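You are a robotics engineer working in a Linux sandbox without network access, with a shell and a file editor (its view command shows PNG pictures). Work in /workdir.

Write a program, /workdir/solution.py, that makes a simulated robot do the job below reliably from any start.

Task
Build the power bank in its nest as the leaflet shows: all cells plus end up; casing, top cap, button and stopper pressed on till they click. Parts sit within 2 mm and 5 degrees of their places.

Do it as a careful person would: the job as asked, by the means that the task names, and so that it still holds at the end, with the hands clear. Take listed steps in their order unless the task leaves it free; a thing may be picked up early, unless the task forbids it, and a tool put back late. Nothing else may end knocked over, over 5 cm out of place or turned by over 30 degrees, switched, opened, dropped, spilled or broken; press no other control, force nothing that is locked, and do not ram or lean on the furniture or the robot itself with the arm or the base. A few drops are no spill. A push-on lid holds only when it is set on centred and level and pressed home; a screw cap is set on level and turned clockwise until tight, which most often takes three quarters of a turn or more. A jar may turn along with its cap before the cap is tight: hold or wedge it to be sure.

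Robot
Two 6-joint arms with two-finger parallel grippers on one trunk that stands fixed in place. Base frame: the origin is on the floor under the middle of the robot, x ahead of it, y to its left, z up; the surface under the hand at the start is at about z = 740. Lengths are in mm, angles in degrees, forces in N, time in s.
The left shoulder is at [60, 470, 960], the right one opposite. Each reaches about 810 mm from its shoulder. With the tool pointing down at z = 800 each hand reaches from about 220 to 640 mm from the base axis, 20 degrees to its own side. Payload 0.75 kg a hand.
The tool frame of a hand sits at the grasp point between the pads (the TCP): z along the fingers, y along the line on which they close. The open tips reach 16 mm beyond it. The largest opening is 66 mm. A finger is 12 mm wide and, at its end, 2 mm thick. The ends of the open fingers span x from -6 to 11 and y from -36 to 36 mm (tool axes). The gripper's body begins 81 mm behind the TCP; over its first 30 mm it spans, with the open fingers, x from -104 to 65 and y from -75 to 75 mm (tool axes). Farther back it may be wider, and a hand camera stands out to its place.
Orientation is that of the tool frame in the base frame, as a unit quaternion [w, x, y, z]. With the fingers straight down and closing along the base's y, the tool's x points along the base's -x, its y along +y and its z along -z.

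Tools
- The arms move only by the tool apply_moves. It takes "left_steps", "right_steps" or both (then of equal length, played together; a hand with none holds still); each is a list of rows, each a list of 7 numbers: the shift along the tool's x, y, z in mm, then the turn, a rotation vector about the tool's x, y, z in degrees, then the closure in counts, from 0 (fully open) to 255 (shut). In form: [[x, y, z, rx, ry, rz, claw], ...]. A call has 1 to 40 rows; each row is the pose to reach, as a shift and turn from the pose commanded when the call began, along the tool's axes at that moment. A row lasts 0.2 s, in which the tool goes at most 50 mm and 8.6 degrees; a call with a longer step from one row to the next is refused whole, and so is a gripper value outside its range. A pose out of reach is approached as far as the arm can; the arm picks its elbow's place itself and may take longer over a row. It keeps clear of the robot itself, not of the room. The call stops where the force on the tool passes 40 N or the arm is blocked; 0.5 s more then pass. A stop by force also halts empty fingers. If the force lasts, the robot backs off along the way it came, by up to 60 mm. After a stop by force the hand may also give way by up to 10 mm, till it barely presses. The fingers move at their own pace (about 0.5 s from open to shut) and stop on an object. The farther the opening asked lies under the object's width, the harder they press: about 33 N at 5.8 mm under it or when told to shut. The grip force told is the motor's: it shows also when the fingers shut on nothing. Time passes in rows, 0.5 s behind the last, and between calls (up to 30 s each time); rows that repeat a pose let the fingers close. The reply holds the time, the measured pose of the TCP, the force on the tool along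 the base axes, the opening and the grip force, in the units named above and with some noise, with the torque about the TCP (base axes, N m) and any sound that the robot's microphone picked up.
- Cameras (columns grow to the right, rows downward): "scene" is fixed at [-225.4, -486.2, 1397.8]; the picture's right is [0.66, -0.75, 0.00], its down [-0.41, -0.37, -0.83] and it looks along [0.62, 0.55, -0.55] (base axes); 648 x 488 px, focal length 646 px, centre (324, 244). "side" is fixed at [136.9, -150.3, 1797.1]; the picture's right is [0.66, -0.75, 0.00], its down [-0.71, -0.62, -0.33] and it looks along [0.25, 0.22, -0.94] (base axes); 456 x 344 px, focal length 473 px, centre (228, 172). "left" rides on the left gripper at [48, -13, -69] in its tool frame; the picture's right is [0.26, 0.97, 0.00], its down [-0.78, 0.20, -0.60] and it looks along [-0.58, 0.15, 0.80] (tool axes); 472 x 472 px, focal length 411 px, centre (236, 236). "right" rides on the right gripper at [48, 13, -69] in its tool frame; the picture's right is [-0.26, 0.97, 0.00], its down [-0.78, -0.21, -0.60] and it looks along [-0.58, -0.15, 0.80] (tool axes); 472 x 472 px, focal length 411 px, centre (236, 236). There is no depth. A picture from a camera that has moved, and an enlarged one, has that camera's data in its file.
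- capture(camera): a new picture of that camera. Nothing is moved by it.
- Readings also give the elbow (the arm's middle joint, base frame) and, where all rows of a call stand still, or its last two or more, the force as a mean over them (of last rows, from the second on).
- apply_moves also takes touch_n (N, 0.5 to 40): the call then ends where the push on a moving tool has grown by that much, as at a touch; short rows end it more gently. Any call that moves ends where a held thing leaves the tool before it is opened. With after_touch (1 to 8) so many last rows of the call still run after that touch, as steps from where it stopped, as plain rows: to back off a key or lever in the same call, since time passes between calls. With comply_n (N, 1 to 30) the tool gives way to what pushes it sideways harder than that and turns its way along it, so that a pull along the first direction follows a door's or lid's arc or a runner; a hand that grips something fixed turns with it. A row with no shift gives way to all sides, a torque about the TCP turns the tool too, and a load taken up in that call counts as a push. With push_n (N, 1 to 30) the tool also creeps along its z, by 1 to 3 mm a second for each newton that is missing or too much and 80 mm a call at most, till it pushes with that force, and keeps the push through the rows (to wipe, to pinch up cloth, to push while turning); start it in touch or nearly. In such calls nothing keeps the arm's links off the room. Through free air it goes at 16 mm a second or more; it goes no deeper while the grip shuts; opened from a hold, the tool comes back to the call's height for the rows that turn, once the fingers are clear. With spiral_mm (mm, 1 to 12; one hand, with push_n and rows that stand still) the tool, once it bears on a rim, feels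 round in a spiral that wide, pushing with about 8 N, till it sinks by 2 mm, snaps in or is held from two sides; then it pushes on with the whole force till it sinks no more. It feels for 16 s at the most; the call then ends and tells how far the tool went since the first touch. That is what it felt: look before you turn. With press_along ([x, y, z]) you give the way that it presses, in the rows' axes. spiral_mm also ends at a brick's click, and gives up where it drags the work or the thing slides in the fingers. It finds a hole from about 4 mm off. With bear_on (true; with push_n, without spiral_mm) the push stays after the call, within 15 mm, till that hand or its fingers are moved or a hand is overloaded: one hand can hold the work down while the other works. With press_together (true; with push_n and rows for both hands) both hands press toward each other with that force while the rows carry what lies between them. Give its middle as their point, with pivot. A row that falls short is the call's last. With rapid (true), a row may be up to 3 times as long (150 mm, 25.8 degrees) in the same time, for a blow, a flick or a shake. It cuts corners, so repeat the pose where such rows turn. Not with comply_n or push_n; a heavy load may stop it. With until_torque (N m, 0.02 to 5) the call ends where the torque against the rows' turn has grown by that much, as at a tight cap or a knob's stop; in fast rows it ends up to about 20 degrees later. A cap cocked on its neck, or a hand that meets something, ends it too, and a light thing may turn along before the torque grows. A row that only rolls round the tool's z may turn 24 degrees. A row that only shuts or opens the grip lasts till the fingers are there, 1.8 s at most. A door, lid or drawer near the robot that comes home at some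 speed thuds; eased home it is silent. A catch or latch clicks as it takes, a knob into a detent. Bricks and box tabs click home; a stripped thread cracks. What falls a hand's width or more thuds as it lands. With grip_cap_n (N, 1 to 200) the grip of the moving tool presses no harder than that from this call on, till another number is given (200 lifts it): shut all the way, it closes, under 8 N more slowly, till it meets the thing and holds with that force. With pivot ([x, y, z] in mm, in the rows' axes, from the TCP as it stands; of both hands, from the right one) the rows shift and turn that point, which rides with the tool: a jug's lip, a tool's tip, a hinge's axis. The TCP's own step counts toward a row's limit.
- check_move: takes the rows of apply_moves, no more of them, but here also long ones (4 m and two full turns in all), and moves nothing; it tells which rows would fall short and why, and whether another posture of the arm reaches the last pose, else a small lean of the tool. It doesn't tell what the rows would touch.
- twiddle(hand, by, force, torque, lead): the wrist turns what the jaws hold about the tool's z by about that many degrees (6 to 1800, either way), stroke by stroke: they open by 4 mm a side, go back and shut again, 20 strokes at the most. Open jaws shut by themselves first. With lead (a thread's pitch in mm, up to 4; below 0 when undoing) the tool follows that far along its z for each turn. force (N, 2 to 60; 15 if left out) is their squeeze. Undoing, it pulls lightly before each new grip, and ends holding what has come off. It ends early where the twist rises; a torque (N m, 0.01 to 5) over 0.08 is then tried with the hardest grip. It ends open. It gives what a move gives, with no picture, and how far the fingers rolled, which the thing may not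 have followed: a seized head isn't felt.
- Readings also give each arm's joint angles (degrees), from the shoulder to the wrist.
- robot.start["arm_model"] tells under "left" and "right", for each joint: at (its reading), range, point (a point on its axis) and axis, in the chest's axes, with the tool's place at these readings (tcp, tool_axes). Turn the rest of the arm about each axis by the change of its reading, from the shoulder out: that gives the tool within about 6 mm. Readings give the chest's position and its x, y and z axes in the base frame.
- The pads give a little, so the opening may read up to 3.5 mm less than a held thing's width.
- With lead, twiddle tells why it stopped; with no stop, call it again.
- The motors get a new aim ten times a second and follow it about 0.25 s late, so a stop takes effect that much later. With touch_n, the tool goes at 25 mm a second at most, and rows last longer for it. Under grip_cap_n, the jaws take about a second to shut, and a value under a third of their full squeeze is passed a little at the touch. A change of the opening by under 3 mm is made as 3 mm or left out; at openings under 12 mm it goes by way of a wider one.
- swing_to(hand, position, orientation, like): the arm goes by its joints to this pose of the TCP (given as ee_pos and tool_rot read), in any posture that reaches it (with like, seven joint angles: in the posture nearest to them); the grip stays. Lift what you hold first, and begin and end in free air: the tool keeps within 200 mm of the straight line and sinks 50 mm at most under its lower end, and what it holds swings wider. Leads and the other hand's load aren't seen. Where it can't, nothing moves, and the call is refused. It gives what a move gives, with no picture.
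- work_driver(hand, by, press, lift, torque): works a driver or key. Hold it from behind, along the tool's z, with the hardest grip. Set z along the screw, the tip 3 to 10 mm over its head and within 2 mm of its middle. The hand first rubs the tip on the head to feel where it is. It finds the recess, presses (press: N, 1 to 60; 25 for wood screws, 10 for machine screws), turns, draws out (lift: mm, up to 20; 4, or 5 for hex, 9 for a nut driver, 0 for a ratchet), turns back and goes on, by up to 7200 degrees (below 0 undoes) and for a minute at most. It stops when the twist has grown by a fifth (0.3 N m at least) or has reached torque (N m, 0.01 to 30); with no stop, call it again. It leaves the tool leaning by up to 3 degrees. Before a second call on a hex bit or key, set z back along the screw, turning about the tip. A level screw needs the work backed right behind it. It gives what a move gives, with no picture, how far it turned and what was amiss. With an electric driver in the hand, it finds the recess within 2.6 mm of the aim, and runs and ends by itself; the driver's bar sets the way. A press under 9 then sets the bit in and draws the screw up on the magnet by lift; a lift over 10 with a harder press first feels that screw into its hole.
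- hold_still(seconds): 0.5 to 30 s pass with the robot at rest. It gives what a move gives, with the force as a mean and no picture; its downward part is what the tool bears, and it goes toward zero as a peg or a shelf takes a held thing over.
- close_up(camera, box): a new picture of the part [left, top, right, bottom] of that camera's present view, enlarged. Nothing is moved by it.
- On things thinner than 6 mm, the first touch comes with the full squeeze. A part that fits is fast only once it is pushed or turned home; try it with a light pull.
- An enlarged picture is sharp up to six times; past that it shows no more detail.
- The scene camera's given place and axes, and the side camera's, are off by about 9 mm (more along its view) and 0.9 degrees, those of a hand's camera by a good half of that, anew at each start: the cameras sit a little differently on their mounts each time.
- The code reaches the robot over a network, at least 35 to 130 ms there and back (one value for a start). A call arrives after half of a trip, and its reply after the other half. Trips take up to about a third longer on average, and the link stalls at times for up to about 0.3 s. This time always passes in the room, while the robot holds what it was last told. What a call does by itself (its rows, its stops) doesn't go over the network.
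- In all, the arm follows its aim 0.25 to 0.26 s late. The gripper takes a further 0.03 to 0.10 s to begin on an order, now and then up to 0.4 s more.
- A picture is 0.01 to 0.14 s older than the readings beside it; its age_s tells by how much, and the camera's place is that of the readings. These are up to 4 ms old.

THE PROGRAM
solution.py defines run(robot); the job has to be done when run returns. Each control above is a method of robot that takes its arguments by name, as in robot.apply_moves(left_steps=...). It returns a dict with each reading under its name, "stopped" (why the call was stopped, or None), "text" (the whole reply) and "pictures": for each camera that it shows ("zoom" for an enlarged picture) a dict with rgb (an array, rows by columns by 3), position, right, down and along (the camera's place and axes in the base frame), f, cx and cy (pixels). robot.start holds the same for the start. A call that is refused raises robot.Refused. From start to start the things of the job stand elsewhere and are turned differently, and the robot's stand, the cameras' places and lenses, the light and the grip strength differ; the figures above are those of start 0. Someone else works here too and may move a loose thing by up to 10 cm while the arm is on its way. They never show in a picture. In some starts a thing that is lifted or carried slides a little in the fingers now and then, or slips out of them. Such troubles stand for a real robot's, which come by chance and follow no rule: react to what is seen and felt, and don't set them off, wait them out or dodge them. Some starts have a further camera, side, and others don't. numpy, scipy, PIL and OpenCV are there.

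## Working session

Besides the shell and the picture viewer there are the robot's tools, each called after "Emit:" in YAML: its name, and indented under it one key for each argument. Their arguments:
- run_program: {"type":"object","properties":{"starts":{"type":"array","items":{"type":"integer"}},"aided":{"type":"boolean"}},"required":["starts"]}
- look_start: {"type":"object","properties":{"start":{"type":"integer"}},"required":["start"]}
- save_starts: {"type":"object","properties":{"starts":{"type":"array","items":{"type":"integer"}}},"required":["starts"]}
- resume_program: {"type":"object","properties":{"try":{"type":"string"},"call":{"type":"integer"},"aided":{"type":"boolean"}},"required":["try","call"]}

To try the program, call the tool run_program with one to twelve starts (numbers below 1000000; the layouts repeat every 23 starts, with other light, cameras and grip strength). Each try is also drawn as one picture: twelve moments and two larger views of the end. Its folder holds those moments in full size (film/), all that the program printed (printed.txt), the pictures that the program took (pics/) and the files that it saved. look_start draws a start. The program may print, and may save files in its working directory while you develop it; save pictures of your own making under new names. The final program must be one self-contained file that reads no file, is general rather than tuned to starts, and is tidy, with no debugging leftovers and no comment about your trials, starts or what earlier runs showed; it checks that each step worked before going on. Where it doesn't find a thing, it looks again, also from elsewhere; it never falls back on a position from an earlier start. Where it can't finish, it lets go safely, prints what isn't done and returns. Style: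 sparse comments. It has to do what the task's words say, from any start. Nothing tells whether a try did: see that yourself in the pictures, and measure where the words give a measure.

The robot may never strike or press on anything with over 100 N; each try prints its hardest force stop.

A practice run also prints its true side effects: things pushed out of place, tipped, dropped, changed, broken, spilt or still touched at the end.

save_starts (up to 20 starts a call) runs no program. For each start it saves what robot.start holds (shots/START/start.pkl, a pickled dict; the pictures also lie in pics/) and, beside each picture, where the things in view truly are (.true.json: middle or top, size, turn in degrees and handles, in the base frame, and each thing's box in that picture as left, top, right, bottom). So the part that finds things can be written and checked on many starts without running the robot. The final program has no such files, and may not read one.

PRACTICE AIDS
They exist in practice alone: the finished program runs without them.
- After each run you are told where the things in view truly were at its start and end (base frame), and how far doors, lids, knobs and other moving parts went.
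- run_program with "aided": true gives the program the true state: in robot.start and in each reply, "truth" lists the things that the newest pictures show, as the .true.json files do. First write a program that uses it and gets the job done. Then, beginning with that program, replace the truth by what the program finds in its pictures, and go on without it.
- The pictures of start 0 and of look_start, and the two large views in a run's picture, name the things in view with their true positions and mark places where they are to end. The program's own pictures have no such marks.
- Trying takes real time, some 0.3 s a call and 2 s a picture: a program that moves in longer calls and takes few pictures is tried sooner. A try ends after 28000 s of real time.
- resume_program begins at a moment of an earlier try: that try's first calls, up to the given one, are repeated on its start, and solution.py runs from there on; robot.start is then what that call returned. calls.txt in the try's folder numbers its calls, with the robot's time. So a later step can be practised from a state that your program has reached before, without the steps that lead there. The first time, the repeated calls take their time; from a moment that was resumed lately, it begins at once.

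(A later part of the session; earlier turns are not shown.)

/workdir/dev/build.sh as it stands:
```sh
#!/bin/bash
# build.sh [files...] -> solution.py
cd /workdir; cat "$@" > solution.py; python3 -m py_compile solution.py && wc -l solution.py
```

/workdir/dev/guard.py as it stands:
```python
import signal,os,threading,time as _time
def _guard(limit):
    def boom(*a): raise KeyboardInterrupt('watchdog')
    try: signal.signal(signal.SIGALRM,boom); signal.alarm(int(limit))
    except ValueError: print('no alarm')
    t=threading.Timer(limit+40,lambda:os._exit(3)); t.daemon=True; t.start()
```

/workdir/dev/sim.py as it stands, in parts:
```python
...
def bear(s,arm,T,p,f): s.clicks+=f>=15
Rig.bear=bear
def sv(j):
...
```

```bash
cd /workdir; export OMP_NUM_THREADS=1; sed -i 's/^Rig.bear=bear/Rig.bear=bear; Rig.rub=lambda *a:0/; s/s.r=dict(st,text=..)/s.r=dict(st,text="",left_gripper_force=9,right_gripper_force=9)/' dev/sim.py; time (seq 0 22 | timeout 560 xargs -P2 -n1 timeout 150 python3 dev/sim.py > tmp/simall.txt 2>&1); grep -v "^Not done" tmp/simall.txt | cut -c1-420
```

```text
Traceback (most recent call last):
  File "/workdir/dev/sim.py", line 47, in adv
    try: _a(j)
         ~~^^^
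  File "/workdir/src/l_work.py", line 624, in advance
    self.examine(unknown[0])
    ~~~~~~~~~~~~^^^^^^^^^^^^
  File "/workdir/src/k_job.py", line 227, in examine
    self.examine_casing(thing)
    ~~~~~~~~~~~~~~~~~~~^^^^^^^
  File "/workdir/src/k_job.py", line 264, in examine_casing
    shot = self.close_look(X, (0, 35)) if thing.T[2, 1] < -0.5 else self.close_look(X, (35, 62), bearing(thing.T[:3, 1]))
           ~~~~~~~~~~~~~~~^^^^^^^^^^^^
  File "/workdir/src/k_job.py", line 210, in close_look
    q = self.viewpoints(arm, orbit(arm, target, distances, slants, headings), X, room, 0.85)
  File "/workdir/src/k_job.py", line 110, in viewpoints
    good[good] = room.over(room.wide, T[good], np.r_[opened(np.r_[FINGER_ENDS, FINGER_ROOTS], 66), HAND_BODY]) > 20
                 ~~~~~~~~~^^^^^^^^^^^^^^^^^^^^^^^^^^^^^^^^^^^^^^^^^^^^^^^^^^^^^^^^^^^^^^^^^^^^^^^^^^^^^^^^^^^^
  File "/workdir/src/i_plan.py", line 65, in over
    return np.concatenate([Room.over(heights, some, points) for some in np.array_split(T, len(T) // 1000)])
                           ~~~~~~~~~^^^^^^^^^^^^^^^^^^^^^^^
  File "/workdir/src/i_plan.py", line 65, in over
    return np.concatenate([Room.over(heights, some, points) for some in np.array_split(T, len(T) // 1000)])
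                           ~~~~~~~~~^^^^^^^^^^^^^^^^^^^^^^^
  File "/workdir/src/i_plan.py", line 65, in over
    return np.concatenate([Room.over(heights, some, points) for some in np.array_split(T, len(T) // 1000)])
                           ~~~~~~~~~^^^^^^^^^^^^^^^^^^^^^^^
RecursionError: maximum recursion depth exceeded
0 !RecursionError('maximum recursion depth exceeded')['over', 'over', 'array_split', 'swapaxes'] ABORT | calls 7 sim 14 pics 12 cpu 0
Traceback (most recent call last):
  File "/workdir/dev/sim.py", line 47, in adv
    try: _a(j)
         ~~^^^
  File "/workdir/src/l_work.py", line 624, in advance
    self.examine(unknown[0])
    ~~~~~~~~~~~~^^^^^^^^^^^^
  File "/workdir/src/k_job.py", line 227, in examine
    self.examine_casing(thing)
    ~~~~~~~~~~~~~~~~~~~^^^^^^^
  File "/workdir/src/k_job.py", line 264, in examine_casing
    shot = self.close_look(X, (0, 35)) if thing.T[2, 1] < -0.5 else self.close_look(X, (35, 62), bearing(thing.T[:3, 1]))
           ~~~~~~~~~~~~~~~^^^^^^^^^^^^
  File "/workdir/src/k_job.py", line 210, in close_look
    q = self.viewpoints(arm, orbit(arm, target, distances, slants, headings), X, room, 0.85)
  File "/workdir/src/k_job.py", line 110, in viewpoints
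    good[good] = room.over(room.wide, T[good], np.r_[opened(np.r_[FINGER_ENDS, FINGER_ROOTS], 66), HAND_BODY]) > 20
                 ~~~~~~~~~^^^^^^^^^^^^^^^^^^^^^^^^^^^^^^^^^^^^^^^^^^^^^^^^^^^^^^^^^^^^^^^^^^^^^^^^^^^^^^^^^^^^
  File "/workdir/src/i_plan.py", line 65, in over
    return np.concatenate([Room.over(heights, some, points) for some in np.array_split(T, len(T) // 1000)])
                           ~~~~~~~~~^^^^^^^^^^^^^^^^^^^^^^^
  File "/workdir/src/i_plan.py", line 65, in over
    return np.concatenate([Room.over(heights, some, points) for some in np.array_split(T, len(T) // 1000)])
                           ~~~~~~~~~^^^^^^^^^^^^^^^^^^^^^^^
  File "/workdir/src/i_plan.py", line 65, in over
    return np.concatenate([Room.over(heights, some, points) for some in np.array_split(T, len(T) // 1000)])
                           ~~~~~~~~~^^^^^^^^^^^^^^^^^^^^^^^
RecursionError: maximum recursion depth exceeded
1 !RecursionError('maximum recursion depth exceeded')['over', 'over', 'array_split', 'swapaxes'] ABORT | calls 10 sim 24 pics 14 cpu 1
Traceback (most recent call last):
  File "/workdir/dev/sim.py", line 47, in adv
    try: _a(j)
         ~~^^^
  File "/workdir/src/l_work.py", line 624, in advance
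    self.examine(unknown[0])
    ~~~~~~~~~~~~^^^^^^^^^^^^
  File "/workdir/src/k_job.py", line 227, in examine
    self.examine_casing(thing)
    ~~~~~~~~~~~~~~~~~~~^^^^^^^
  File "/workdir/src/k_job.py", line 264, in examine_casing
    shot = self.close_look(X, (0, 35)) if thing.T[2, 1] < -0.5 else self.close_look(X, (35, 62), bearing(thing.T[:3, 1]))
           ~~~~~~~~~~~~~~~^^^^^^^^^^^^
  File "/workdir/src/k_job.py", line 210, in close_look
    q = self.viewpoints(arm, orbit(arm, target, distances, slants, headings), X, room, 0.85)
  File "/workdir/src/k_job.py", line 110, in viewpoints
    good[good] = room.over(room.wide, T[good], np.r_[opened(np.r_[FINGER_ENDS, FINGER_ROOTS], 66), HAND_BODY]) > 20
                 ~~~~~~~~~^^^^^^^^^^^^^^^^^^^^^^^^^^^^^^^^^^^^^^^^^^^^^^^^^^^^^^^^^^^^^^^^^^^^^^^^^^^^^^^^^^^^
  File "/workdir/src/i_plan.py", line 65, in over
    return np.concatenate([Room.over(heights, some, points) for some in np.array_split(T, len(T) // 1000)])
                           ~~~~~~~~~^^^^^^^^^^^^^^^^^^^^^^^
  File "/workdir/src/i_plan.py", line 65, in over
    return np.concatenate([Room.over(heights, some, points) for some in np.array_split(T, len(T) // 1000)])
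                           ~~~~~~~~~^^^^^^^^^^^^^^^^^^^^^^^
  File "/workdir/src/i_plan.py", line 65, in over
    return np.concatenate([Room.over(heights, some, points) for some in np.array_split(T, len(T) // 1000)])
                           ~~~~~~~~~^^^^^^^^^^^^^^^^^^^^^^^
RecursionError: maximum recursion depth exceeded
2 !RecursionError('maximum recursion depth exceeded')['over', 'over', 'array_split', 'swapaxes'] ABORT | calls 7 sim 14 pics 12 cpu 0
Traceback (most recent call last):
  File "/workdir/dev/sim.py", line 47, in adv
    try: _a(j)
         ~~^^^
  File "/workdir/src/l_work.py", line 626, in advance
    self.pick(self.choose())
              ~~~~~~~~~~~^^
  File "/workdir/src/l_work.py", line 416, in choose
    thing.can_wait, waiting = True, self.route(thing, later=True)
                                    ~~~~~~~~~~^^^^^^^^^^^^^^^^^^^
  File "/workdir/src/l_work.py", line 360, in route
    rate_stations(self.arms, grasps, [goal], Room(then, floor))
    ~~~~~~~~~~~~~^^^^^^^^^^^^^^^^^^^^^^^^^^^^^^^^^^^^^^^^^^^^^^
  File "/workdir/src/i_plan.py", line 196, in rate_stations
    cost, opening = (np.concatenate(x, 1) for x in zip(*(rate_tool(arm, T, widths, room) for arm in arms)))
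                                                   ~~~^^^^^^^^^^^^^^^^^^^^^^^^^^^^^^^^^^^^^^^^^^^^^^^^^^^^
  File "/workdir/src/i_plan.py", line 196, in <genexpr>
    cost, opening = (np.concatenate(x, 1) for x in zip(*(rate_tool(arm, T, widths, room) for arm in arms)))
                                                         ~~~~~~~~~^^^^^^^^^^^^^^^^^^^^^^
  File "/workdir/src/i_plan.py", line 163, in rate_tool
    hand = np.minimum(room.for_hand(at, width + GAPES[0]), room.for_hand(back, width + GAPES[0]))
                      ~~~~~~~~~~~~~^^^^^^^^^^^^^^^^^^^^^^
  File "/workdir/src/i_plan.py", line 73, in for_hand
    return self.over(self.wide, T, np.r_[opened(FINGER_ROOTS, opening), HAND_BODY])
           ~~~~~~~~~^^^^^^^^^^^^^^^^^^^^^^^^^^^^^^^^^^^^^^^^^^^^^^^^^^^^^^^^^^^^^^^
  File "/workdir/src/i_plan.py", line 65, in over
    return np.concatenate([Room.over(heights, some, points) for some in np.array_split(T, len(T) // 1000)])
                           ~~~~~~~~~^^^^^^^^^^^^^^^^^^^^^^^
  File "/workdir/src/i_plan.py", line 65, in over
    return np.concatenate([Room.over(heights, some, points) for some in np.array_split(T, len(T) // 1000)])
                           ~~~~~~~~~^^^^^^^^^^^^^^^^^^^^^^^
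  File "/workdir/src/i_plan.py", line 65, in over
    return np.concatenate([Room.over(heights, some, points) for some in np.array_split(T, len(T) // 1000)])
                           ~~~~~~~~~^^^^^^^^^^^^^^^^^^^^^^^
RecursionError: maximum recursion depth exceeded
3 !RecursionError('maximum recursion depth exceeded')['over', 'over', 'array_split', 'swapaxes'] ABORT | calls 12 sim 29 pics 17 cpu 1
Traceback (most recent call last):
  File "/workdir/dev/sim.py", line 47, in adv
    try: _a(j)
         ~~^^^
  File "/workdir/src/l_work.py", line 624, in advance
    self.examine(unknown[0])
    ~~~~~~~~~~~~^^^^^^^^^^^^
  File "/workdir/src/k_job.py", line 229, in examine
    self.examine_cell(thing)
    ~~~~~~~~~~~~~~~~~^^^^^^^
  File "/workdir/src/k_job.py", line 272, in examine_cell
    shot = self.close_look(apply(T, circle(20, 66, n=8) + 3 * EZ), (35, 62), bearing(-T[:3, 2]))
  File "/workdir/src/k_job.py", line 210, in close_look
    q = self.viewpoints(arm, orbit(arm, target, distances, slants, headings), X, room, 0.85)
  File "/workdir/src/k_job.py", line 110, in viewpoints
    good[good] = room.over(room.wide, T[good], np.r_[opened(np.r_[FINGER_ENDS, FINGER_ROOTS], 66), HAND_BODY]) > 20
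                 ~~~~~~~~~^^^^^^^^^^^^^^^^^^^^^^^^^^^^^^^^^^^^^^^^^^^^^^^^^^^^^^^^^^^^^^^^^^^^^^^^^^^^^^^^^^^^
  File "/workdir/src/i_plan.py", line 65, in over
    return np.concatenate([Room.over(heights, some, points) for some in np.array_split(T, len(T) // 1000)])
                           ~~~~~~~~~^^^^^^^^^^^^^^^^^^^^^^^
  File "/workdir/src/i_plan.py", line 65, in over
    return np.concatenate([Room.over(heights, some, points) for some in np.array_split(T, len(T) // 1000)])
                           ~~~~~~~~~^^^^^^^^^^^^^^^^^^^^^^^
  File "/workdir/src/i_plan.py", line 65, in over
    return np.concatenate([Room.over(heights, some, points) for some in np.array_split(T, len(T) // 1000)])
                           ~~~~~~~~~^^^^^^^^^^^^^^^^^^^^^^^
RecursionError: maximum recursion depth exceeded
4 !RecursionError('maximum recursion depth exceeded')['over', 'over', 'array_split', 'swapaxes'] ABORT | calls 12 sim 35 pics 16 cpu 1
Traceback (most recent call last):
  File "/workdir/dev/sim.py", line 47, in adv
    try: _a(j)
         ~~^^^
  File "/workdir/src/l_work.py", line 626, in advance
    self.pick(self.choose())
              ~~~~~~~~~~~^^
  File "/workdir/src/l_work.py", line 412, in choose
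    if inside and (leg := self.best_leg(inside, len(inside) > 1 or inside[0] not in due)):
                          ~~~~~~~~~~~~~^^^^^^^^^^^^^^^^^^^^^^^^^^^^^^^^^^^^^^^^^^^^^^^^^
  File "/workdir/src/l_work.py", line 393, in best_leg
    legs = [leg for thing in things if (leg := self.route(thing, aside))]
                                               ~~~~~~~~~~^^^^^^^^^^^^^^
  File "/workdir/src/l_work.py", line 371, in route
    stops = self.stops(thing.kind, grasps, np.maximum(now, then)) if stops is None else stops
            ~~~~~~~~~~^^^^^^^^^^^^^^^^^^^^^^^^^^^^^^^^^^^^^^^^^^^
  File "/workdir/src/l_work.py", line 385, in stops
    rate_stations(self.arms, grasps, stops, Room(heights))
    ~~~~~~~~~~~~~^^^^^^^^^^^^^^^^^^^^^^^^^^^^^^^^^^^^^^^^^
  File "/workdir/src/i_plan.py", line 187, in rate_stations
    rate_stations(arms, grasps, some, room)
    ~~~~~~~~~~~~~^^^^^^^^^^^^^^^^^^^^^^^^^^
  File "/workdir/src/i_plan.py", line 187, in rate_stations
    rate_stations(arms, grasps, some, room)
    ~~~~~~~~~~~~~^^^^^^^^^^^^^^^^^^^^^^^^^^
  File "/workdir/src/i_plan.py", line 196, in rate_stations
    cost, opening = (np.concatenate(x, 1) for x in zip(*(rate_tool(arm, T, widths, room) for arm in arms)))
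                                                   ~~~^^^^^^^^^^^^^^^^^^^^^^^^^^^^^^^^^^^^^^^^^^^^^^^^^^^^
  File "/workdir/src/i_plan.py", line 196, in <genexpr>
    cost, opening = (np.concatenate(x, 1) for x in zip(*(rate_tool(arm, T, widths, room) for arm in arms)))
                                                         ~~~~~~~~~^^^^^^^^^^^^^^^^^^^^^^
  File "/workdir/src/i_plan.py", line 166, in rate_tool
    free[free] = room.for_tips(at[free], width + 2) > 0.3
                 ~~~~~~~~~~~~~^^^^^^^^^^^^^^^^^^^^^
  File "/workdir/src/i_plan.py", line 70, in for_tips
    return self.over(self.tight, T, opened(FINGER_ENDS, opening))
           ~~~~~~~~~^^^^^^^^^^^^^^^^^^^^^^^^^^^^^^^^^^^^^^^^^^^^^
  File "/workdir/src/i_plan.py", line 65, in over
    return np.concatenate([Room.over(heights, some, points) for some in np.array_split(T, len(T) // 1000)])
                           ~~~~~~~~~^^^^^^^^^^^^^^^^^^^^^^^
  File "/workdir/src/i_plan.py", line 65, in over
    return np.concatenate([Room.over(heights, some, points) for some in np.array_split(T, len(T) // 1000)])
                           ~~~~~~~~~^^^^^^^^^^^^^^^^^^^^^^^
  File "/workdir/src/i_plan.py", line 65, in over
    return np.concatenate([Room.over(heights, some, points) for some in np.array_split(T, len(T) // 1000)])
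                           ~~~~~~~~~^^^^^^^^^^^^^^^^^^^^^^^
< truncated lines 227-649 >
...like=shots) or self.close_look(X, (0, 38), unlike=shots))
                 ~~~~~~~~~~~~~~~^^^^^^^^^^^^^^^^^^^^^^^^^^^
  File "/workdir/src/k_job.py", line 210, in close_look
    q = self.viewpoints(arm, orbit(arm, target, distances, slants, headings), X, room, 0.85)
  File "/workdir/src/k_job.py", line 110, in viewpoints
    good[good] = room.over(room.wide, T[good], np.r_[opened(np.r_[FINGER_ENDS, FINGER_ROOTS], 66), HAND_BODY]) > 20
                 ~~~~~~~~~^^^^^^^^^^^^^^^^^^^^^^^^^^^^^^^^^^^^^^^^^^^^^^^^^^^^^^^^^^^^^^^^^^^^^^^^^^^^^^^^^^^^
  File "/workdir/src/i_plan.py", line 65, in over
    return np.concatenate([Room.over(heights, some, points) for some in np.array_split(T, len(T) // 1000)])
                           ~~~~~~~~~^^^^^^^^^^^^^^^^^^^^^^^
  File "/workdir/src/i_plan.py", line 65, in over
    return np.concatenate([Room.over(heights, some, points) for some in np.array_split(T, len(T) // 1000)])
                           ~~~~~~~~~^^^^^^^^^^^^^^^^^^^^^^^
  File "/workdir/src/i_plan.py", line 65, in over
    return np.concatenate([Room.over(heights, some, points) for some in np.array_split(T, len(T) // 1000)])
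                           ~~~~~~~~~^^^^^^^^^^^^^^^^^^^^^^^
  [Previous line repeated 985 more times]
    sary = _nx.swapaxes(ary, axis, 0)
    return _wrapfunc(a, 'swapaxes', axis1, axis2)
RecursionError: maximum recursion depth exceeded
16 butnR*(7) !RecursionError('maximum recursion depth exceeded')['over', 'over', 'array_split', 'swapaxes'] ABORT | calls 28 sim 66 pics 21 cpu 2
Traceback (most recent call last):
  File "/workdir/dev/sim.py", line 47, in adv
    try: _a(j)
         ~~^^^
  File "/workdir/src/l_work.py", line 624, in advance
    self.examine(unknown[0])
    ~~~~~~~~~~~~^^^^^^^^^^^^
  File "/workdir/src/k_job.py", line 227, in examine
    self.examine_casing(thing)
    ~~~~~~~~~~~~~~~~~~~^^^^^^^
  File "/workdir/src/k_job.py", line 264, in examine_casing
    shot = self.close_look(X, (0, 35)) if thing.T[2, 1] < -0.5 else self.close_look(X, (35, 62), bearing(thing.T[:3, 1]))
           ~~~~~~~~~~~~~~~^^^^^^^^^^^^
  File "/workdir/src/k_job.py", line 210, in close_look
    q = self.viewpoints(arm, orbit(arm, target, distances, slants, headings), X, room, 0.85)
  File "/workdir/src/k_job.py", line 110, in viewpoints
    good[good] = room.over(room.wide, T[good], np.r_[opened(np.r_[FINGER_ENDS, FINGER_ROOTS], 66), HAND_BODY]) > 20
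                 ~~~~~~~~~^^^^^^^^^^^^^^^^^^^^^^^^^^^^^^^^^^^^^^^^^^^^^^^^^^^^^^^^^^^^^^^^^^^^^^^^^^^^^^^^^^^^
  File "/workdir/src/i_plan.py", line 65, in over
    return np.concatenate([Room.over(heights, some, points) for some in np.array_split(T, len(T) // 1000)])
                           ~~~~~~~~~^^^^^^^^^^^^^^^^^^^^^^^
  File "/workdir/src/i_plan.py", line 65, in over
    return np.concatenate([Room.over(heights, some, points) for some in np.array_split(T, len(T) // 1000)])
                           ~~~~~~~~~^^^^^^^^^^^^^^^^^^^^^^^
  File "/workdir/src/i_plan.py", line 65, in over
    return np.concatenate([Room.over(heights, some, points) for some in np.array_split(T, len(T) // 1000)])
                           ~~~~~~~~~^^^^^^^^^^^^^^^^^^^^^^^
RecursionError: maximum recursion depth exceeded
19 !RecursionError('maximum recursion depth exceeded')['over', 'over', 'array_split', 'swapaxes'] ABORT | calls 7 sim 14 pics 12 cpu 0
Traceback (most recent call last):
  File "/workdir/dev/sim.py", line 47, in adv
    try: _a(j)
         ~~^^^
  File "/workdir/src/l_work.py", line 626, in advance
    self.pick(self.choose())
              ~~~~~~~~~~~^^
  File "/workdir/src/l_work.py", line 416, in choose
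    thing.can_wait, waiting = True, self.route(thing, later=True)
                                    ~~~~~~~~~~^^^^^^^^^^^^^^^^^^^
  File "/workdir/src/l_work.py", line 365, in route
    rate_stations(self.arms, grasps, [start], Room(now))
    ~~~~~~~~~~~~~^^^^^^^^^^^^^^^^^^^^^^^^^^^^^^^^^^^^^^^
  File "/workdir/src/i_plan.py", line 196, in rate_stations
    cost, opening = (np.concatenate(x, 1) for x in zip(*(rate_tool(arm, T, widths, room) for arm in arms)))
                                                   ~~~^^^^^^^^^^^^^^^^^^^^^^^^^^^^^^^^^^^^^^^^^^^^^^^^^^^^
  File "/workdir/src/i_plan.py", line 196, in <genexpr>
    cost, opening = (np.concatenate(x, 1) for x in zip(*(rate_tool(arm, T, widths, room) for arm in arms)))
                                                         ~~~~~~~~~^^^^^^^^^^^^^^^^^^^^^^
  File "/workdir/src/i_plan.py", line 163, in rate_tool
    hand = np.minimum(room.for_hand(at, width + GAPES[0]), room.for_hand(back, width + GAPES[0]))
                      ~~~~~~~~~~~~~^^^^^^^^^^^^^^^^^^^^^^
  File "/workdir/src/i_plan.py", line 73, in for_hand
    return self.over(self.wide, T, np.r_[opened(FINGER_ROOTS, opening), HAND_BODY])
           ~~~~~~~~~^^^^^^^^^^^^^^^^^^^^^^^^^^^^^^^^^^^^^^^^^^^^^^^^^^^^^^^^^^^^^^^
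  File "/workdir/src/i_plan.py", line 65, in over
    return np.concatenate([Room.over(heights, some, points) for some in np.array_split(T, len(T) // 1000)])
                           ~~~~~~~~~^^^^^^^^^^^^^^^^^^^^^^^
  File "/workdir/src/i_plan.py", line 65, in over
    return np.concatenate([Room.over(heights, some, points) for some in np.array_split(T, len(T) // 1000)])
                           ~~~~~~~~~^^^^^^^^^^^^^^^^^^^^^^^
  File "/workdir/src/i_plan.py", line 65, in over
    return np.concatenate([Room.over(heights, some, points) for some in np.array_split(T, len(T) // 1000)])
                           ~~~~~~~~~^^^^^^^^^^^^^^^^^^^^^^^
RecursionError: maximum recursion depth exceeded
18 !RecursionError('maximum recursion depth exceeded')['over', 'over', 'array_split', 'swapaxes'] ABORT | calls 12 sim 35 pics 17 cpu 1
Traceback (most recent call last):
  File "/workdir/dev/sim.py", line 47, in adv
    try: _a(j)
         ~~^^^
  File "/workdir/src/l_work.py", line 626, in advance
    self.pick(self.choose())
              ~~~~~~~~~~~^^
  File "/workdir/src/l_work.py", line 416, in choose
    thing.can_wait, waiting = True, self.route(thing, later=True)
                                    ~~~~~~~~~~^^^^^^^^^^^^^^^^^^^
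  File "/workdir/src/l_work.py", line 365, in route
    rate_stations(self.arms, grasps, [start], Room(now))
    ~~~~~~~~~~~~~^^^^^^^^^^^^^^^^^^^^^^^^^^^^^^^^^^^^^^^
  File "/workdir/src/i_plan.py", line 196, in rate_stations
    cost, opening = (np.concatenate(x, 1) for x in zip(*(rate_tool(arm, T, widths, room) for arm in arms)))
                                                   ~~~^^^^^^^^^^^^^^^^^^^^^^^^^^^^^^^^^^^^^^^^^^^^^^^^^^^^
  File "/workdir/src/i_plan.py", line 196, in <genexpr>
    cost, opening = (np.concatenate(x, 1) for x in zip(*(rate_tool(arm, T, widths, room) for arm in arms)))
                                                         ~~~~~~~~~^^^^^^^^^^^^^^^^^^^^^^
  File "/workdir/src/i_plan.py", line 163, in rate_tool
    hand = np.minimum(room.for_hand(at, width + GAPES[0]), room.for_hand(back, width + GAPES[0]))
                      ~~~~~~~~~~~~~^^^^^^^^^^^^^^^^^^^^^^
  File "/workdir/src/i_plan.py", line 73, in for_hand
    return self.over(self.wide, T, np.r_[opened(FINGER_ROOTS, opening), HAND_BODY])
           ~~~~~~~~~^^^^^^^^^^^^^^^^^^^^^^^^^^^^^^^^^^^^^^^^^^^^^^^^^^^^^^^^^^^^^^^
  File "/workdir/src/i_plan.py", line 65, in over
    return np.concatenate([Room.over(heights, some, points) for some in np.array_split(T, len(T) // 1000)])
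                           ~~~~~~~~~^^^^^^^^^^^^^^^^^^^^^^^
  File "/workdir/src/i_plan.py", line 65, in over
    return np.concatenate([Room.over(heights, some, points) for some in np.array_split(T, len(T) // 1000)])
                           ~~~~~~~~~^^^^^^^^^^^^^^^^^^^^^^^
  File "/workdir/src/i_plan.py", line 65, in over
    return np.concatenate([Room.over(heights, some, points) for some in np.array_split(T, len(T) // 1000)])
                           ~~~~~~~~~^^^^^^^^^^^^^^^^^^^^^^^
RecursionError: maximum recursion depth exceeded
20 !RecursionError('maximum recursion depth exceeded')['over', 'over', 'array_split', 'swapaxes'] ABORT | calls 14 sim 42 pics 18 cpu 1
Traceback (most recent call last):
  File "/workdir/dev/sim.py", line 47, in adv
    try: _a(j)
         ~~^^^
  File "/workdir/src/l_work.py", line 626, in advance
    self.pick(self.choose())
              ~~~~~~~~~~~^^
  File "/workdir/src/l_work.py", line 416, in choose
    thing.can_wait, waiting = True, self.route(thing, later=True)
                                    ~~~~~~~~~~^^^^^^^^^^^^^^^^^^^
  File "/workdir/src/l_work.py", line 365, in route
    rate_stations(self.arms, grasps, [start], Room(now))
    ~~~~~~~~~~~~~^^^^^^^^^^^^^^^^^^^^^^^^^^^^^^^^^^^^^^^
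  File "/workdir/src/i_plan.py", line 196, in rate_stations
    cost, opening = (np.concatenate(x, 1) for x in zip(*(rate_tool(arm, T, widths, room) for arm in arms)))
                                                   ~~~^^^^^^^^^^^^^^^^^^^^^^^^^^^^^^^^^^^^^^^^^^^^^^^^^^^^
  File "/workdir/src/i_plan.py", line 196, in <genexpr>
    cost, opening = (np.concatenate(x, 1) for x in zip(*(rate_tool(arm, T, widths, room) for arm in arms)))
                                                         ~~~~~~~~~^^^^^^^^^^^^^^^^^^^^^^
  File "/workdir/src/i_plan.py", line 163, in rate_tool
    hand = np.minimum(room.for_hand(at, width + GAPES[0]), room.for_hand(back, width + GAPES[0]))
                      ~~~~~~~~~~~~~^^^^^^^^^^^^^^^^^^^^^^
  File "/workdir/src/i_plan.py", line 73, in for_hand
    return self.over(self.wide, T, np.r_[opened(FINGER_ROOTS, opening), HAND_BODY])
           ~~~~~~~~~^^^^^^^^^^^^^^^^^^^^^^^^^^^^^^^^^^^^^^^^^^^^^^^^^^^^^^^^^^^^^^^
  File "/workdir/src/i_plan.py", line 65, in over
    return np.concatenate([Room.over(heights, some, points) for some in np.array_split(T, len(T) // 1000)])
                           ~~~~~~~~~^^^^^^^^^^^^^^^^^^^^^^^
  File "/workdir/src/i_plan.py", line 65, in over
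    return np.concatenate([Room.over(heights, some, points) for some in np.array_split(T, len(T) // 1000)])
                           ~~~~~~~~~^^^^^^^^^^^^^^^^^^^^^^^
  File "/workdir/src/i_plan.py", line 65, in over
    return np.concatenate([Room.over(heights, some, points) for some in np.array_split(T, len(T) // 1000)])
                           ~~~~~~~~~^^^^^^^^^^^^^^^^^^^^^^^
RecursionError: maximum recursion depth exceeded
21 !RecursionError('maximum recursion depth exceeded')['over', 'over', 'array_split', 'swapaxes'] ABORT | calls 13 sim 38 pics 17 cpu 1
Traceback (most recent call last):
  File "/workdir/dev/sim.py", line 47, in adv
    try: _a(j)
         ~~^^^
  File "/workdir/src/l_work.py", line 624, in advance
    self.examine(unknown[0])
    ~~~~~~~~~~~~^^^^^^^^^^^^
  File "/workdir/src/k_job.py", line 227, in examine
    self.examine_casing(thing)
    ~~~~~~~~~~~~~~~~~~~^^^^^^^
  File "/workdir/src/k_job.py", line 264, in examine_casing
    shot = self.close_look(X, (0, 35)) if thing.T[2, 1] < -0.5 else self.close_look(X, (35, 62), bearing(thing.T[:3, 1]))
           ~~~~~~~~~~~~~~~^^^^^^^^^^^^
  File "/workdir/src/k_job.py", line 210, in close_look
    q = self.viewpoints(arm, orbit(arm, target, distances, slants, headings), X, room, 0.85)
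  File "/workdir/src/k_job.py", line 110, in viewpoints
    good[good] = room.over(room.wide, T[good], np.r_[opened(np.r_[FINGER_ENDS, FINGER_ROOTS], 66), HAND_BODY]) > 20
                 ~~~~~~~~~^^^^^^^^^^^^^^^^^^^^^^^^^^^^^^^^^^^^^^^^^^^^^^^^^^^^^^^^^^^^^^^^^^^^^^^^^^^^^^^^^^^^
  File "/workdir/src/i_plan.py", line 65, in over
    return np.concatenate([Room.over(heights, some, points) for some in np.array_split(T, len(T) // 1000)])
                           ~~~~~~~~~^^^^^^^^^^^^^^^^^^^^^^^
  File "/workdir/src/i_plan.py", line 65, in over
    return np.concatenate([Room.over(heights, some, points) for some in np.array_split(T, len(T) // 1000)])
                           ~~~~~~~~~^^^^^^^^^^^^^^^^^^^^^^^
  File "/workdir/src/i_plan.py", line 65, in over
    return np.concatenate([Room.over(heights, some, points) for some in np.array_split(T, len(T) // 1000)])
                           ~~~~~~~~~^^^^^^^^^^^^^^^^^^^^^^^
RecursionError: maximum recursion depth exceeded
22 !RecursionError('maximum recursion depth exceeded')['over', 'over', 'array_split', 'swapaxes'] ABORT | calls 7 sim 15 pics 12 cpu 0
real	0m23.608s
user	0m42.665s
sys	0m2.713s
```

```bash
cd /workdir; wc -l src/*.py; grep -n "array_split" src/*.py; cat dev/b.sh; cat dev/sim.py | head -120
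```

```text
   106 src/a_head.py
    89 src/b_mesh.py
   143 src/c_parts.py
   210 src/d_vision.py
    38 src/e_kin.py
   116 src/f_arm.py
    79 src/g_calib.py
   335 src/h_find.py
   251 src/i_plan.py
   175 src/j_rig.py
   296 src/k_job.py
   660 src/l_work.py
  2498 total
src/i_plan.py:65:            return np.concatenate([Room.over(heights, some, points) for some in np.array_split(T, len(T) // 1000)])
#!/bin/bash
cd /workdir; rm -f STOP; dev/build.sh src/*.py dev/guard.py dev/hooks.py "$@"
# control-flow / planning test with ideal kinematics and no vision
exec(open('/workdir/dev/lib.py').read())
import traceback
s=int(sys.argv[1]); A,S,T,nest,F,L=layout(s); st=survey(s)[0]
ev=Evidence(S,nest); ev.furniture=[nest]+[f for f in F if f.kind not in('riser','nest')]; AREA=work_area(ev)
class R:
    class Refused(Exception): pass
    def __init__(s):
        s.start=st; s.r=dict(st,text="",left_gripper_force=9,right_gripper_force=9); s.T={}; s.n=0; s.t=0; s.p=0
        for h in('left','right'):
            q=s.r[h+'_tool_rot']; s.T[h]=pose(s.r[h+'_ee_pos'],Rotation.from_quat(q[1:]+q[:1]).as_matrix())
    def put(s,h,T):
        s.T[h]=T; q=Rotation.from_matrix(T[:3,:3]).as_quat(); s.r[h+'_ee_pos']=list(T[:3,3]); s.r[h+'_tool_rot']=[q[3],*q[:3]]
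        j=solve_joints(np.array([60,470 if h=='left' else -470,960.]),T); assert np.isfinite(j).all()
        s.r[h+'_joint angles']=list(np.insert(j*([-1,1,1,-1,1,-1] if h=='left' else 1),2,0))
    def swing_to(s,hand,position,orientation,like): s.put(hand,pose(position,Rotation.from_quat(np.roll(orientation,-1)).as_matrix())); return s.r
    def apply_moves(s,left_steps=None,right_steps=None,**kw):
        s.n+=1; s.r=dict(s.r,stopped=None); s.t+=.5+.2*len(left_steps or right_steps)
        for h,rows in(('left',left_steps),('right',right_steps)):
            if rows is None: continue
            rows=np.array(rows); assert 1<=len(rows)<=40 and np.isfinite(rows).all()
            Ts=np.r_[[np.eye(4)],pose(rows[:,:3],rot(rows[:,3:6]))]; D=inv(Ts[:-1])@Ts[1:]
            assert norm(D[:,:3,3]).max()<=50 and norm(rotvec(D[:,:3,:3])).max()<=8.6
            s.put(h,s.T[h]@Ts[-1]); s.r[h+'_grip_width']=np.interp(rows[-1,6],CLAW_COUNTS[::-1],CLAW_WIDTHS[::-1]) or W[0]
        return s.r
    def capture(s,camera): s.p+=1; return s.r
    def close_up(s,camera,box): s.p+=1; return dict(s.r,pictures={'zoom':s.r['pictures'][camera]})
W=[0]
Arm.lead=lambda s,q,w:q+0; Arm.learn=lambda s,w:0
def fi(s,views,group,guess,cov,*a,**k): s.T,s.score,s.points=guess,.7,300
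Fit.__init__=fi; plus_sign=lambda *a:1; label_ink=lambda *a:1
def bear(s,arm,T,p,f): s.clicks+=f>=15
Rig.bear=bear; Rig.rub=lambda *a:0
def sv(j):
    if j.nest: raise KeyboardInterrupt('resurvey')
    sh=j.sweep(); j.windows={x.arm:1-x.cover(x.fingers(),margin=4) for x in sh[:2]}; j.nest,j.area,j.loose=nest,AREA,L; j.furniture=[nest]+[f for f in F if f.kind!='nest']; j.fixed=height_map([t.body() for t in j.furniture])
Table.survey=sv
_e=Table.examine_small
def es(j,t): T=t.T; _e(j,t); t.T=T
Table.examine_small=es; outline_match=lambda *a:1
_p=Builder.pick; out=[]
def pk(j,l):
    W[0]=l.grasp.width; out.append('%s%s%s(%.0f)'%(l.thing.kind[:3]+l.thing.kind[-1],l.arm.name[0].upper(),'' if l.last else '*',l.cost)); _p(j,l)
Builder.pick=pk
_a=Builder.advance
def adv(j):
    try: _a(j)
    except Exception as e:
        out.append('!'+repr(e)+str([f.name for f in traceback.extract_tb(e.__traceback__)][-4:]))
        if not isinstance(e,Trouble): traceback.print_exc(); raise KeyboardInterrupt
        if sum(o[0]=='!' for o in out)>3: raise KeyboardInterrupt
        raise
Builder.advance=adv
r=R(); t=time.process_time()
try: run(r)
except KeyboardInterrupt as e: out.append('ABORT')
print(s,' '.join(out),'| calls',r.n,'sim %.0f'%r.t,'pics',r.p,'cpu %.0f'%(time.process_time()-t))
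```

```bash
cd /workdir; sed -i 's|np.array_split(T, len(T) // 1000)\]|np.array_split(T, len(T) // 1000 + 1)]|' src/i_plan.py; cat src/i_plan.py; (seq 0 22 | OMP_NUM_THREADS=1 xargs -P2 -n1 timeout 150 python3 dev/sim.py > tmp/simall.txt 2>&1 &)
```

```text
# ---------------------------------------------------------------- grasps and room for the hand

REACH = 596.0
TIP = np.array([3.5, 0.0, 16.0])


def box_points(x, y, z, pitch):
    axes = [np.linspace(lo, hi, int(np.ceil((hi - lo) / pitch)) + 1) for lo, hi in (x, y, z)]
    X = np.array(list(itertools.product(*axes)))
    return X[((X == X.min(0)) | (X == X.max(0))).any(1)]


def finger_points(depths, pitch):
    points = []
    for z in depths:
        x0, x1, inner, outer = (np.interp(z, FINGER_SECTIONS[:, 0], column) for column in FINGER_SECTIONS.T[1:])
        points += [box_points((x0, x1), side, (z, z), pitch) for side in ((inner, outer), (-outer - 1e-3, -inner - 1e-3))]
    return np.concatenate(points)


FINGER_ENDS, FINGER_ROOTS = finger_points((16, 11, 5, -2, -10, -19), 7), finger_points((-30, -44, -57), 20)
HAND_BODY = np.concatenate([box_points(*box, 22) for box in (
    ((-22, 35), (-78, 78), (-97, -68)), ((45, 69), (-27, 27), (-89, -67)), ((-112, -55), (-25, 25), (-141, -99)),
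    ((-33, 33), (-33, 33), (-210, -120)))])


# Balls (centre and radius, in the tool frame) that hold the hand; the forearm's are added between elbow and wrist.
HAND_BALLS = np.array([(3, -30, 0, 22), (3, 30, 0, 22), (3, -38, -38, 32), (3, 38, -38, 32), (6, -55, -83, 38), (6, 55, -83, 38),
                       (6, 0, -90, 42), (57, 0, -78, 30), (-83, 0, -120, 44), (0, 0, -150, 50)], float)
BALL_RADII = np.r_[HAND_BALLS[:, 3], np.full(6, 58.0)]


def balls(arm, q):
    T, points, _ = chain(arm.shoulder, q)
    share = np.linspace(0, 1, 6)[:, None]
    return np.concatenate([apply(T, HAND_BALLS[:, :3]), points[..., 2:3, :] * share + points[..., 3:4, :] * (1 - share)], -2)


def between_arms(arm, q, other):
    """The room left between an arm at joint angles q and the other arm as it stands."""
    distance = norm(balls(arm, q)[..., None, :] - balls(other, other.q))
    return (distance - BALL_RADII - BALL_RADII[:, None]).min((-1, -2))


def opened(points, opening):
    return points + np.sign(points[:, 1:2] + 1e-6) * EY * opening / 2


def disc(radius):
    return cv2.getStructuringElement(cv2.MORPH_ELLIPSE, (2 * radius + 1,) * 2)


class Room:
    """Height maps of what the hand has to keep off: a tight one for the fingertips, a wide one for the rest."""

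    def __init__(self, heights, for_tips=None):
        self.tight = cv2.dilate(heights if for_tips is None else for_tips, disc(1))
        self.wide = cv2.dilate(heights, disc(5))

    @staticmethod
    def over(heights, T, points):
        if T.size > 16 * 1500:
            return np.concatenate([Room.over(heights, some, points) for some in np.array_split(T, len(T) // 1000 + 1)])
        X = apply(T.astype(np.float32), points.astype(np.float32))
        return (X[..., 2] - heights[cell_of(X)]).min(-1)

    def for_tips(self, T, opening):
        return self.over(self.tight, T, opened(FINGER_ENDS, opening))

    def for_hand(self, T, opening):
        return self.over(self.wide, T, np.r_[opened(FINGER_ROOTS, opening), HAND_BODY])


def strain(q):
    """A cost for joint angles near the arm's limits; infinite beyond them."""
    reach = np.sqrt(UPPER ** 2 + FOREARM ** 2 + 2 * UPPER * FOREARM * np.cos(np.radians(q[..., 2] - UPPER_LEAN)))
    spare = np.minimum(q - LOWER_LIMIT, UPPER_LIMIT - q)[..., [0, 1, 3, 4, 5]].min(-1)
    cost = (np.maximum(reach - 560, 0) / 36) ** 2 + (np.maximum(20 - spare, 0) / 15) ** 2 + (q[..., 3] / 90) ** 2
    return np.where((reach < REACH) & (spare > 4) & (q[..., 2] < UPPER_LIMIT[2] - 8), cost, np.inf)


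class Grasp:
    """The tool's pose T in the part's frame, the width between the fingers, and how little this grasp is liked."""

    def __init__(self, point, R, bite, width, cost, last=True):
        self.T, self.width, self.cost, self.last = pose(point - R @ (TIP - bite * EZ), R), width, cost, last


# The tool points down and closes along y; a lean about y brings the camera over the part if it is positive.
FACINGS = (DOWN, HALF_TURN @ DOWN)
LEANS = np.arange(-45, 46, 5.0)
# For the long parts: the width, and how far over the underside the fingertips end, in order of liking.
HOLDS = {'bottom cap': (25, (5, 6.5)), 'green plate': (21.7, (-1.8, -3, 0.4)), 'black holder': (21.7, (4, 6.5)),
         'orange holder': (21.7, (2.5, 5)), 'red plate': (18, (-2.5, -4, 0.4)), 'board': (18.3, (-3, -4.5, 0.4)),
         'top cap': (29, (3.5, 5.2)), 'casing': (28.4, (64,))}


@functools.cache
def grasps_of(kind):
    grasps = []
    if kind in HOLDS:
        width, feet = HOLDS[kind]
        for facing, lean, along, (rank, foot) in itertools.product(FACINGS, LEANS, (0, -12, 12, -26, 26, -38, 38), enumerate(feet)):
            point = np.array([along, 0, foot + 5 * abs(np.sin(np.radians(lean)))])
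            cost = 0.5 * ((lean - 15) / 35) ** 2 + (along / 22) ** 2 + 0.6 * rank
            grasps.append(Grasp(point, facing @ about(1, lean), 0, width, cost))
    if kind == 'casing':
        # A lying casing is pinched by a short wall, with one finger in its mouth.
        for end, side, facing, (slope, bite) in itertools.product(
                (UPRIGHT, OVER), (-1, 1), FACINGS, ((40, 5.0), (44, 4.2), (49, 3.4), (55, 2.6))):
            for way in (-1, 1):
                R = end @ about(0, way * slope) @ about(2, 90) @ facing
                point = (0, 0, 41) + end @ (54.5 * side, 7.0 * way, 41 - bite)
                grasps.append(Grasp(point, R, 0, 1.1, (5 - bite) / 2, last=False))
    if kind == 'cell':
        for lean, (height, cost) in itertools.product(np.arange(-135, 136, 7.5), ((48, 0), (56, 0.3), (38, 0.5), (16, 1))):
            grasps.append(Grasp(height * EZ, DOWN @ about(1, lean), 3.5, 18, cost + 0.3 * ((lean - 10) / 45) ** 2 * (abs(lean) < 60)))
    if kind in SMALL:
        ways = [(0, 12.8)] if kind == 'button' else [(0, 10.1), (90, 17.1)]
        for (turn, width), lean, bite in itertools.product(ways, np.arange(-180, 180, 7.5), (2.0, 0.3, -1.2)):
            cost = 0.3 * min(((lean - 10) / 45) ** 2, 1.5) + 0.5 * (2 - bite)
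            grasps.append(Grasp(8.6 * EZ, about(2, turn) @ DOWN @ about(1, lean), bite, width, cost))
    return grasps


def twins_of(kind, T):
    """The poses in which a part looks as it does at T and stands the same way up."""
    if not KINDS[kind].is_round:
        return [T @ pose(R=twin) for twin in KINDS[kind].twins if twin[2, 2] > 0]
    if abs(T[2, 2]) > 0.95:
        return list(T @ pose(R=about(2, np.arange(0, 360, 15))))
    level = unit(np.cross(EZ, T[:3, 2]))
    return [pose(T[:3, 3], np.c_[np.cross(y, T[:3, 2]), y, T[:3, 2]]) for y in (level, -level)]


# A part that no square grasp reaches is taken askew (roll, yaw); it lines up with the fingers as they close.
SQUARE = [(0, 0)]
ASKEW = list(itertools.product((0, -7, 7, -14, 14), (0, -15, 15, -28, 28)))
GAPES = (14, 7)


def skewed(T, roll, yaw):
    pinch = apply(T, TIP[None])[..., 0, :]
    turn = rot(yaw * EZ) @ rot((roll * unit(np.cross(T[..., :3, 1], EZ))).reshape(-1, 3)).reshape(T[..., :3, :3].shape)
    R = turn @ T[..., :3, :3]
    return pose(pinch - R @ TIP + abs(roll) / 7 * EZ, R)


def rate_tool(arm, T, widths, room):
    """The cost of gripping that width at each tool pose, and how far the fingers may open there."""
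    cost = np.where((T[..., 2, 2] < -0.45) & (np.abs(T[..., 2, 1]) < 0.45), 8 * T[..., 2, 1] ** 2, np.inf)
    opening, live = np.zeros(cost.shape), np.isfinite(cost)
    if live.any():
        cost[live] += strain(arm.joints(T[live]))
    for width in np.unique(widths):
        live = np.isfinite(cost) & (widths == width)
        if not live.any():
            continue
        at = T[live]
        back = shifted(at, -22 * at[:, :3, 2])
        hand = np.minimum(room.for_hand(at, width + GAPES[0]), room.for_hand(back, width + GAPES[0]))
        extra = np.where((hand > 3) & np.isfinite(strain(arm.joints(back))), np.maximum(14 - hand, 0) / 10, np.inf)
        gape, free = np.zeros(len(at)), np.isfinite(extra)
        free[free] = room.for_tips(at[free], width + 2) > 0.3
        for wide in GAPES[::-1]:
            free[free] = np.minimum(room.for_tips(at[free], width + wide), room.for_tips(back[free], width + wide)) > 0.3
            gape[free] = wide
        cost[live] += extra + np.select([gape == GAPES[0], gape > 0], [0, 0.8], np.inf)
        opening[live] = width + gape
    return cost, opening


class Station:
    """A place where a part is or could be put, given by its equivalent poses."""

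    def __init__(self, poses, toll=0.0, skews=SQUARE):
        self.ways, self.toll = list(itertools.product(poses, skews)), toll


def rate_stations(arms, grasps, stations, room):
    """Notes in each station the best of its ways for each choice of arm and grasp, with cost and opening."""
    ways = [way for station in stations for way in station.ways]
    if len(stations) > 1 and len(ways) * len(grasps) > 60000:
        for some in (stations[::2], stations[1::2]):
            rate_stations(arms, grasps, some, room)
        return
    T = np.array([P for P, _ in ways])[:, None] @ np.array([grasp.T for grasp in grasps])
    widths = np.tile([grasp.width for grasp in grasps], (len(ways), 1)).astype(float)
    toll = np.tile([grasp.cost / 2 for grasp in grasps], (len(ways), 1))
    for k, (_, (roll, yaw)) in enumerate(ways):
        if roll or yaw:
            T[k], widths[k] = skewed(T[k], roll, yaw), widths[k] + abs(yaw) / 2 * (widths[k] > 5)
            toll[k] += 0.5 + (roll / 9) ** 2 + (yaw / 18) ** 2
    cost, opening = (np.concatenate(x, 1) for x in zip(*(rate_tool(arm, T, widths, room) for arm in arms)))
    cost += np.tile(toll, len(arms))
    first = 0
    for station in stations:
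        own = cost[first:first + len(station.ways)]
        station.cost, station.way = own.min(0) + station.toll, own.argmin(0)
        station.opening = opening[first + station.way, np.arange(cost.shape[1])]
        first += len(station.ways)


TRANSFER = 2.5


def cheapest_route(start, between, goal, direct=True):
    """The cost and the legs (from, to, choice of arm and grasp) of the best way to the goal."""
    stations = [start, *between, goal]
    cost = np.array([station.cost for station in stations])
    total, routes = np.r_[0, np.full(len(stations) - 1, np.inf)], [[] for _ in stations]
    for turn in range(4):
        holding = total[:-1, None] + cost[:-1]
        if turn:
            holding[0] = np.inf
        arriving = holding.min(0) + cost + TRANSFER
        if not (turn or direct):
            arriving[-1] = np.inf
        before = list(routes)
        for k in np.flatnonzero(arriving.min(1) < total - 1e-6):
            choice = arriving[k].argmin()
            source = holding[:, choice].argmin()
            total[k], routes[k] = arriving[k, choice], before[source] + [(stations[source], stations[k], choice)]
    return total[-1], routes[-1]


def free_spots(heights, area, radius, near, most=8):
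    """Points (x, y, z) with level ground for that radius all round, the nearest first."""
    kernel = disc(int(radius / GRID))
    level = (cv2.dilate(heights, kernel) - cv2.erode(heights, kernel) < 0.5) & (heights < TABLE + 7)
    level &= cv2.erode(area.astype(np.uint8), kernel) > 0
    cells = np.argwhere(level[::4, ::4]) * 4
    X = np.c_[ORIGIN + GRID * cells, heights[tuple(cells.T)]]
    spots = []
    while len(X) and len(spots) < most:
        spots.append(X[np.argmin(norm(X[:, :2] - near))])
        X = X[norm(X - spots[-1]) > 45 + 12 * len(spots)]
    return spots


def stations_at(kind, spots):
    mesh, stations = SHAPES[kind], []
    rests = [UPRIGHT] + {'casing': [about(0, -90)], 'cell': [ON_SIDE], 'button': [ON_SIDE], 'stopper': [ON_SIDE]}.get(kind, [])
    for spot, rest in itertools.product(spots, rests):
        period = 360 if rest is not UPRIGHT else 1 if KINDS[kind].is_round else 360 // len(twins_of(kind, ALONE))
        toll = 1.0 * (rest is UPRIGHT and kind in SMALL) + 0.5 * (rest is not UPRIGHT)
        for yaw in range(0, period, 15):
            stations.append(Station(twins_of(kind, resting(mesh, about(2, yaw) @ rest, *spot)), toll))
    return stations
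```

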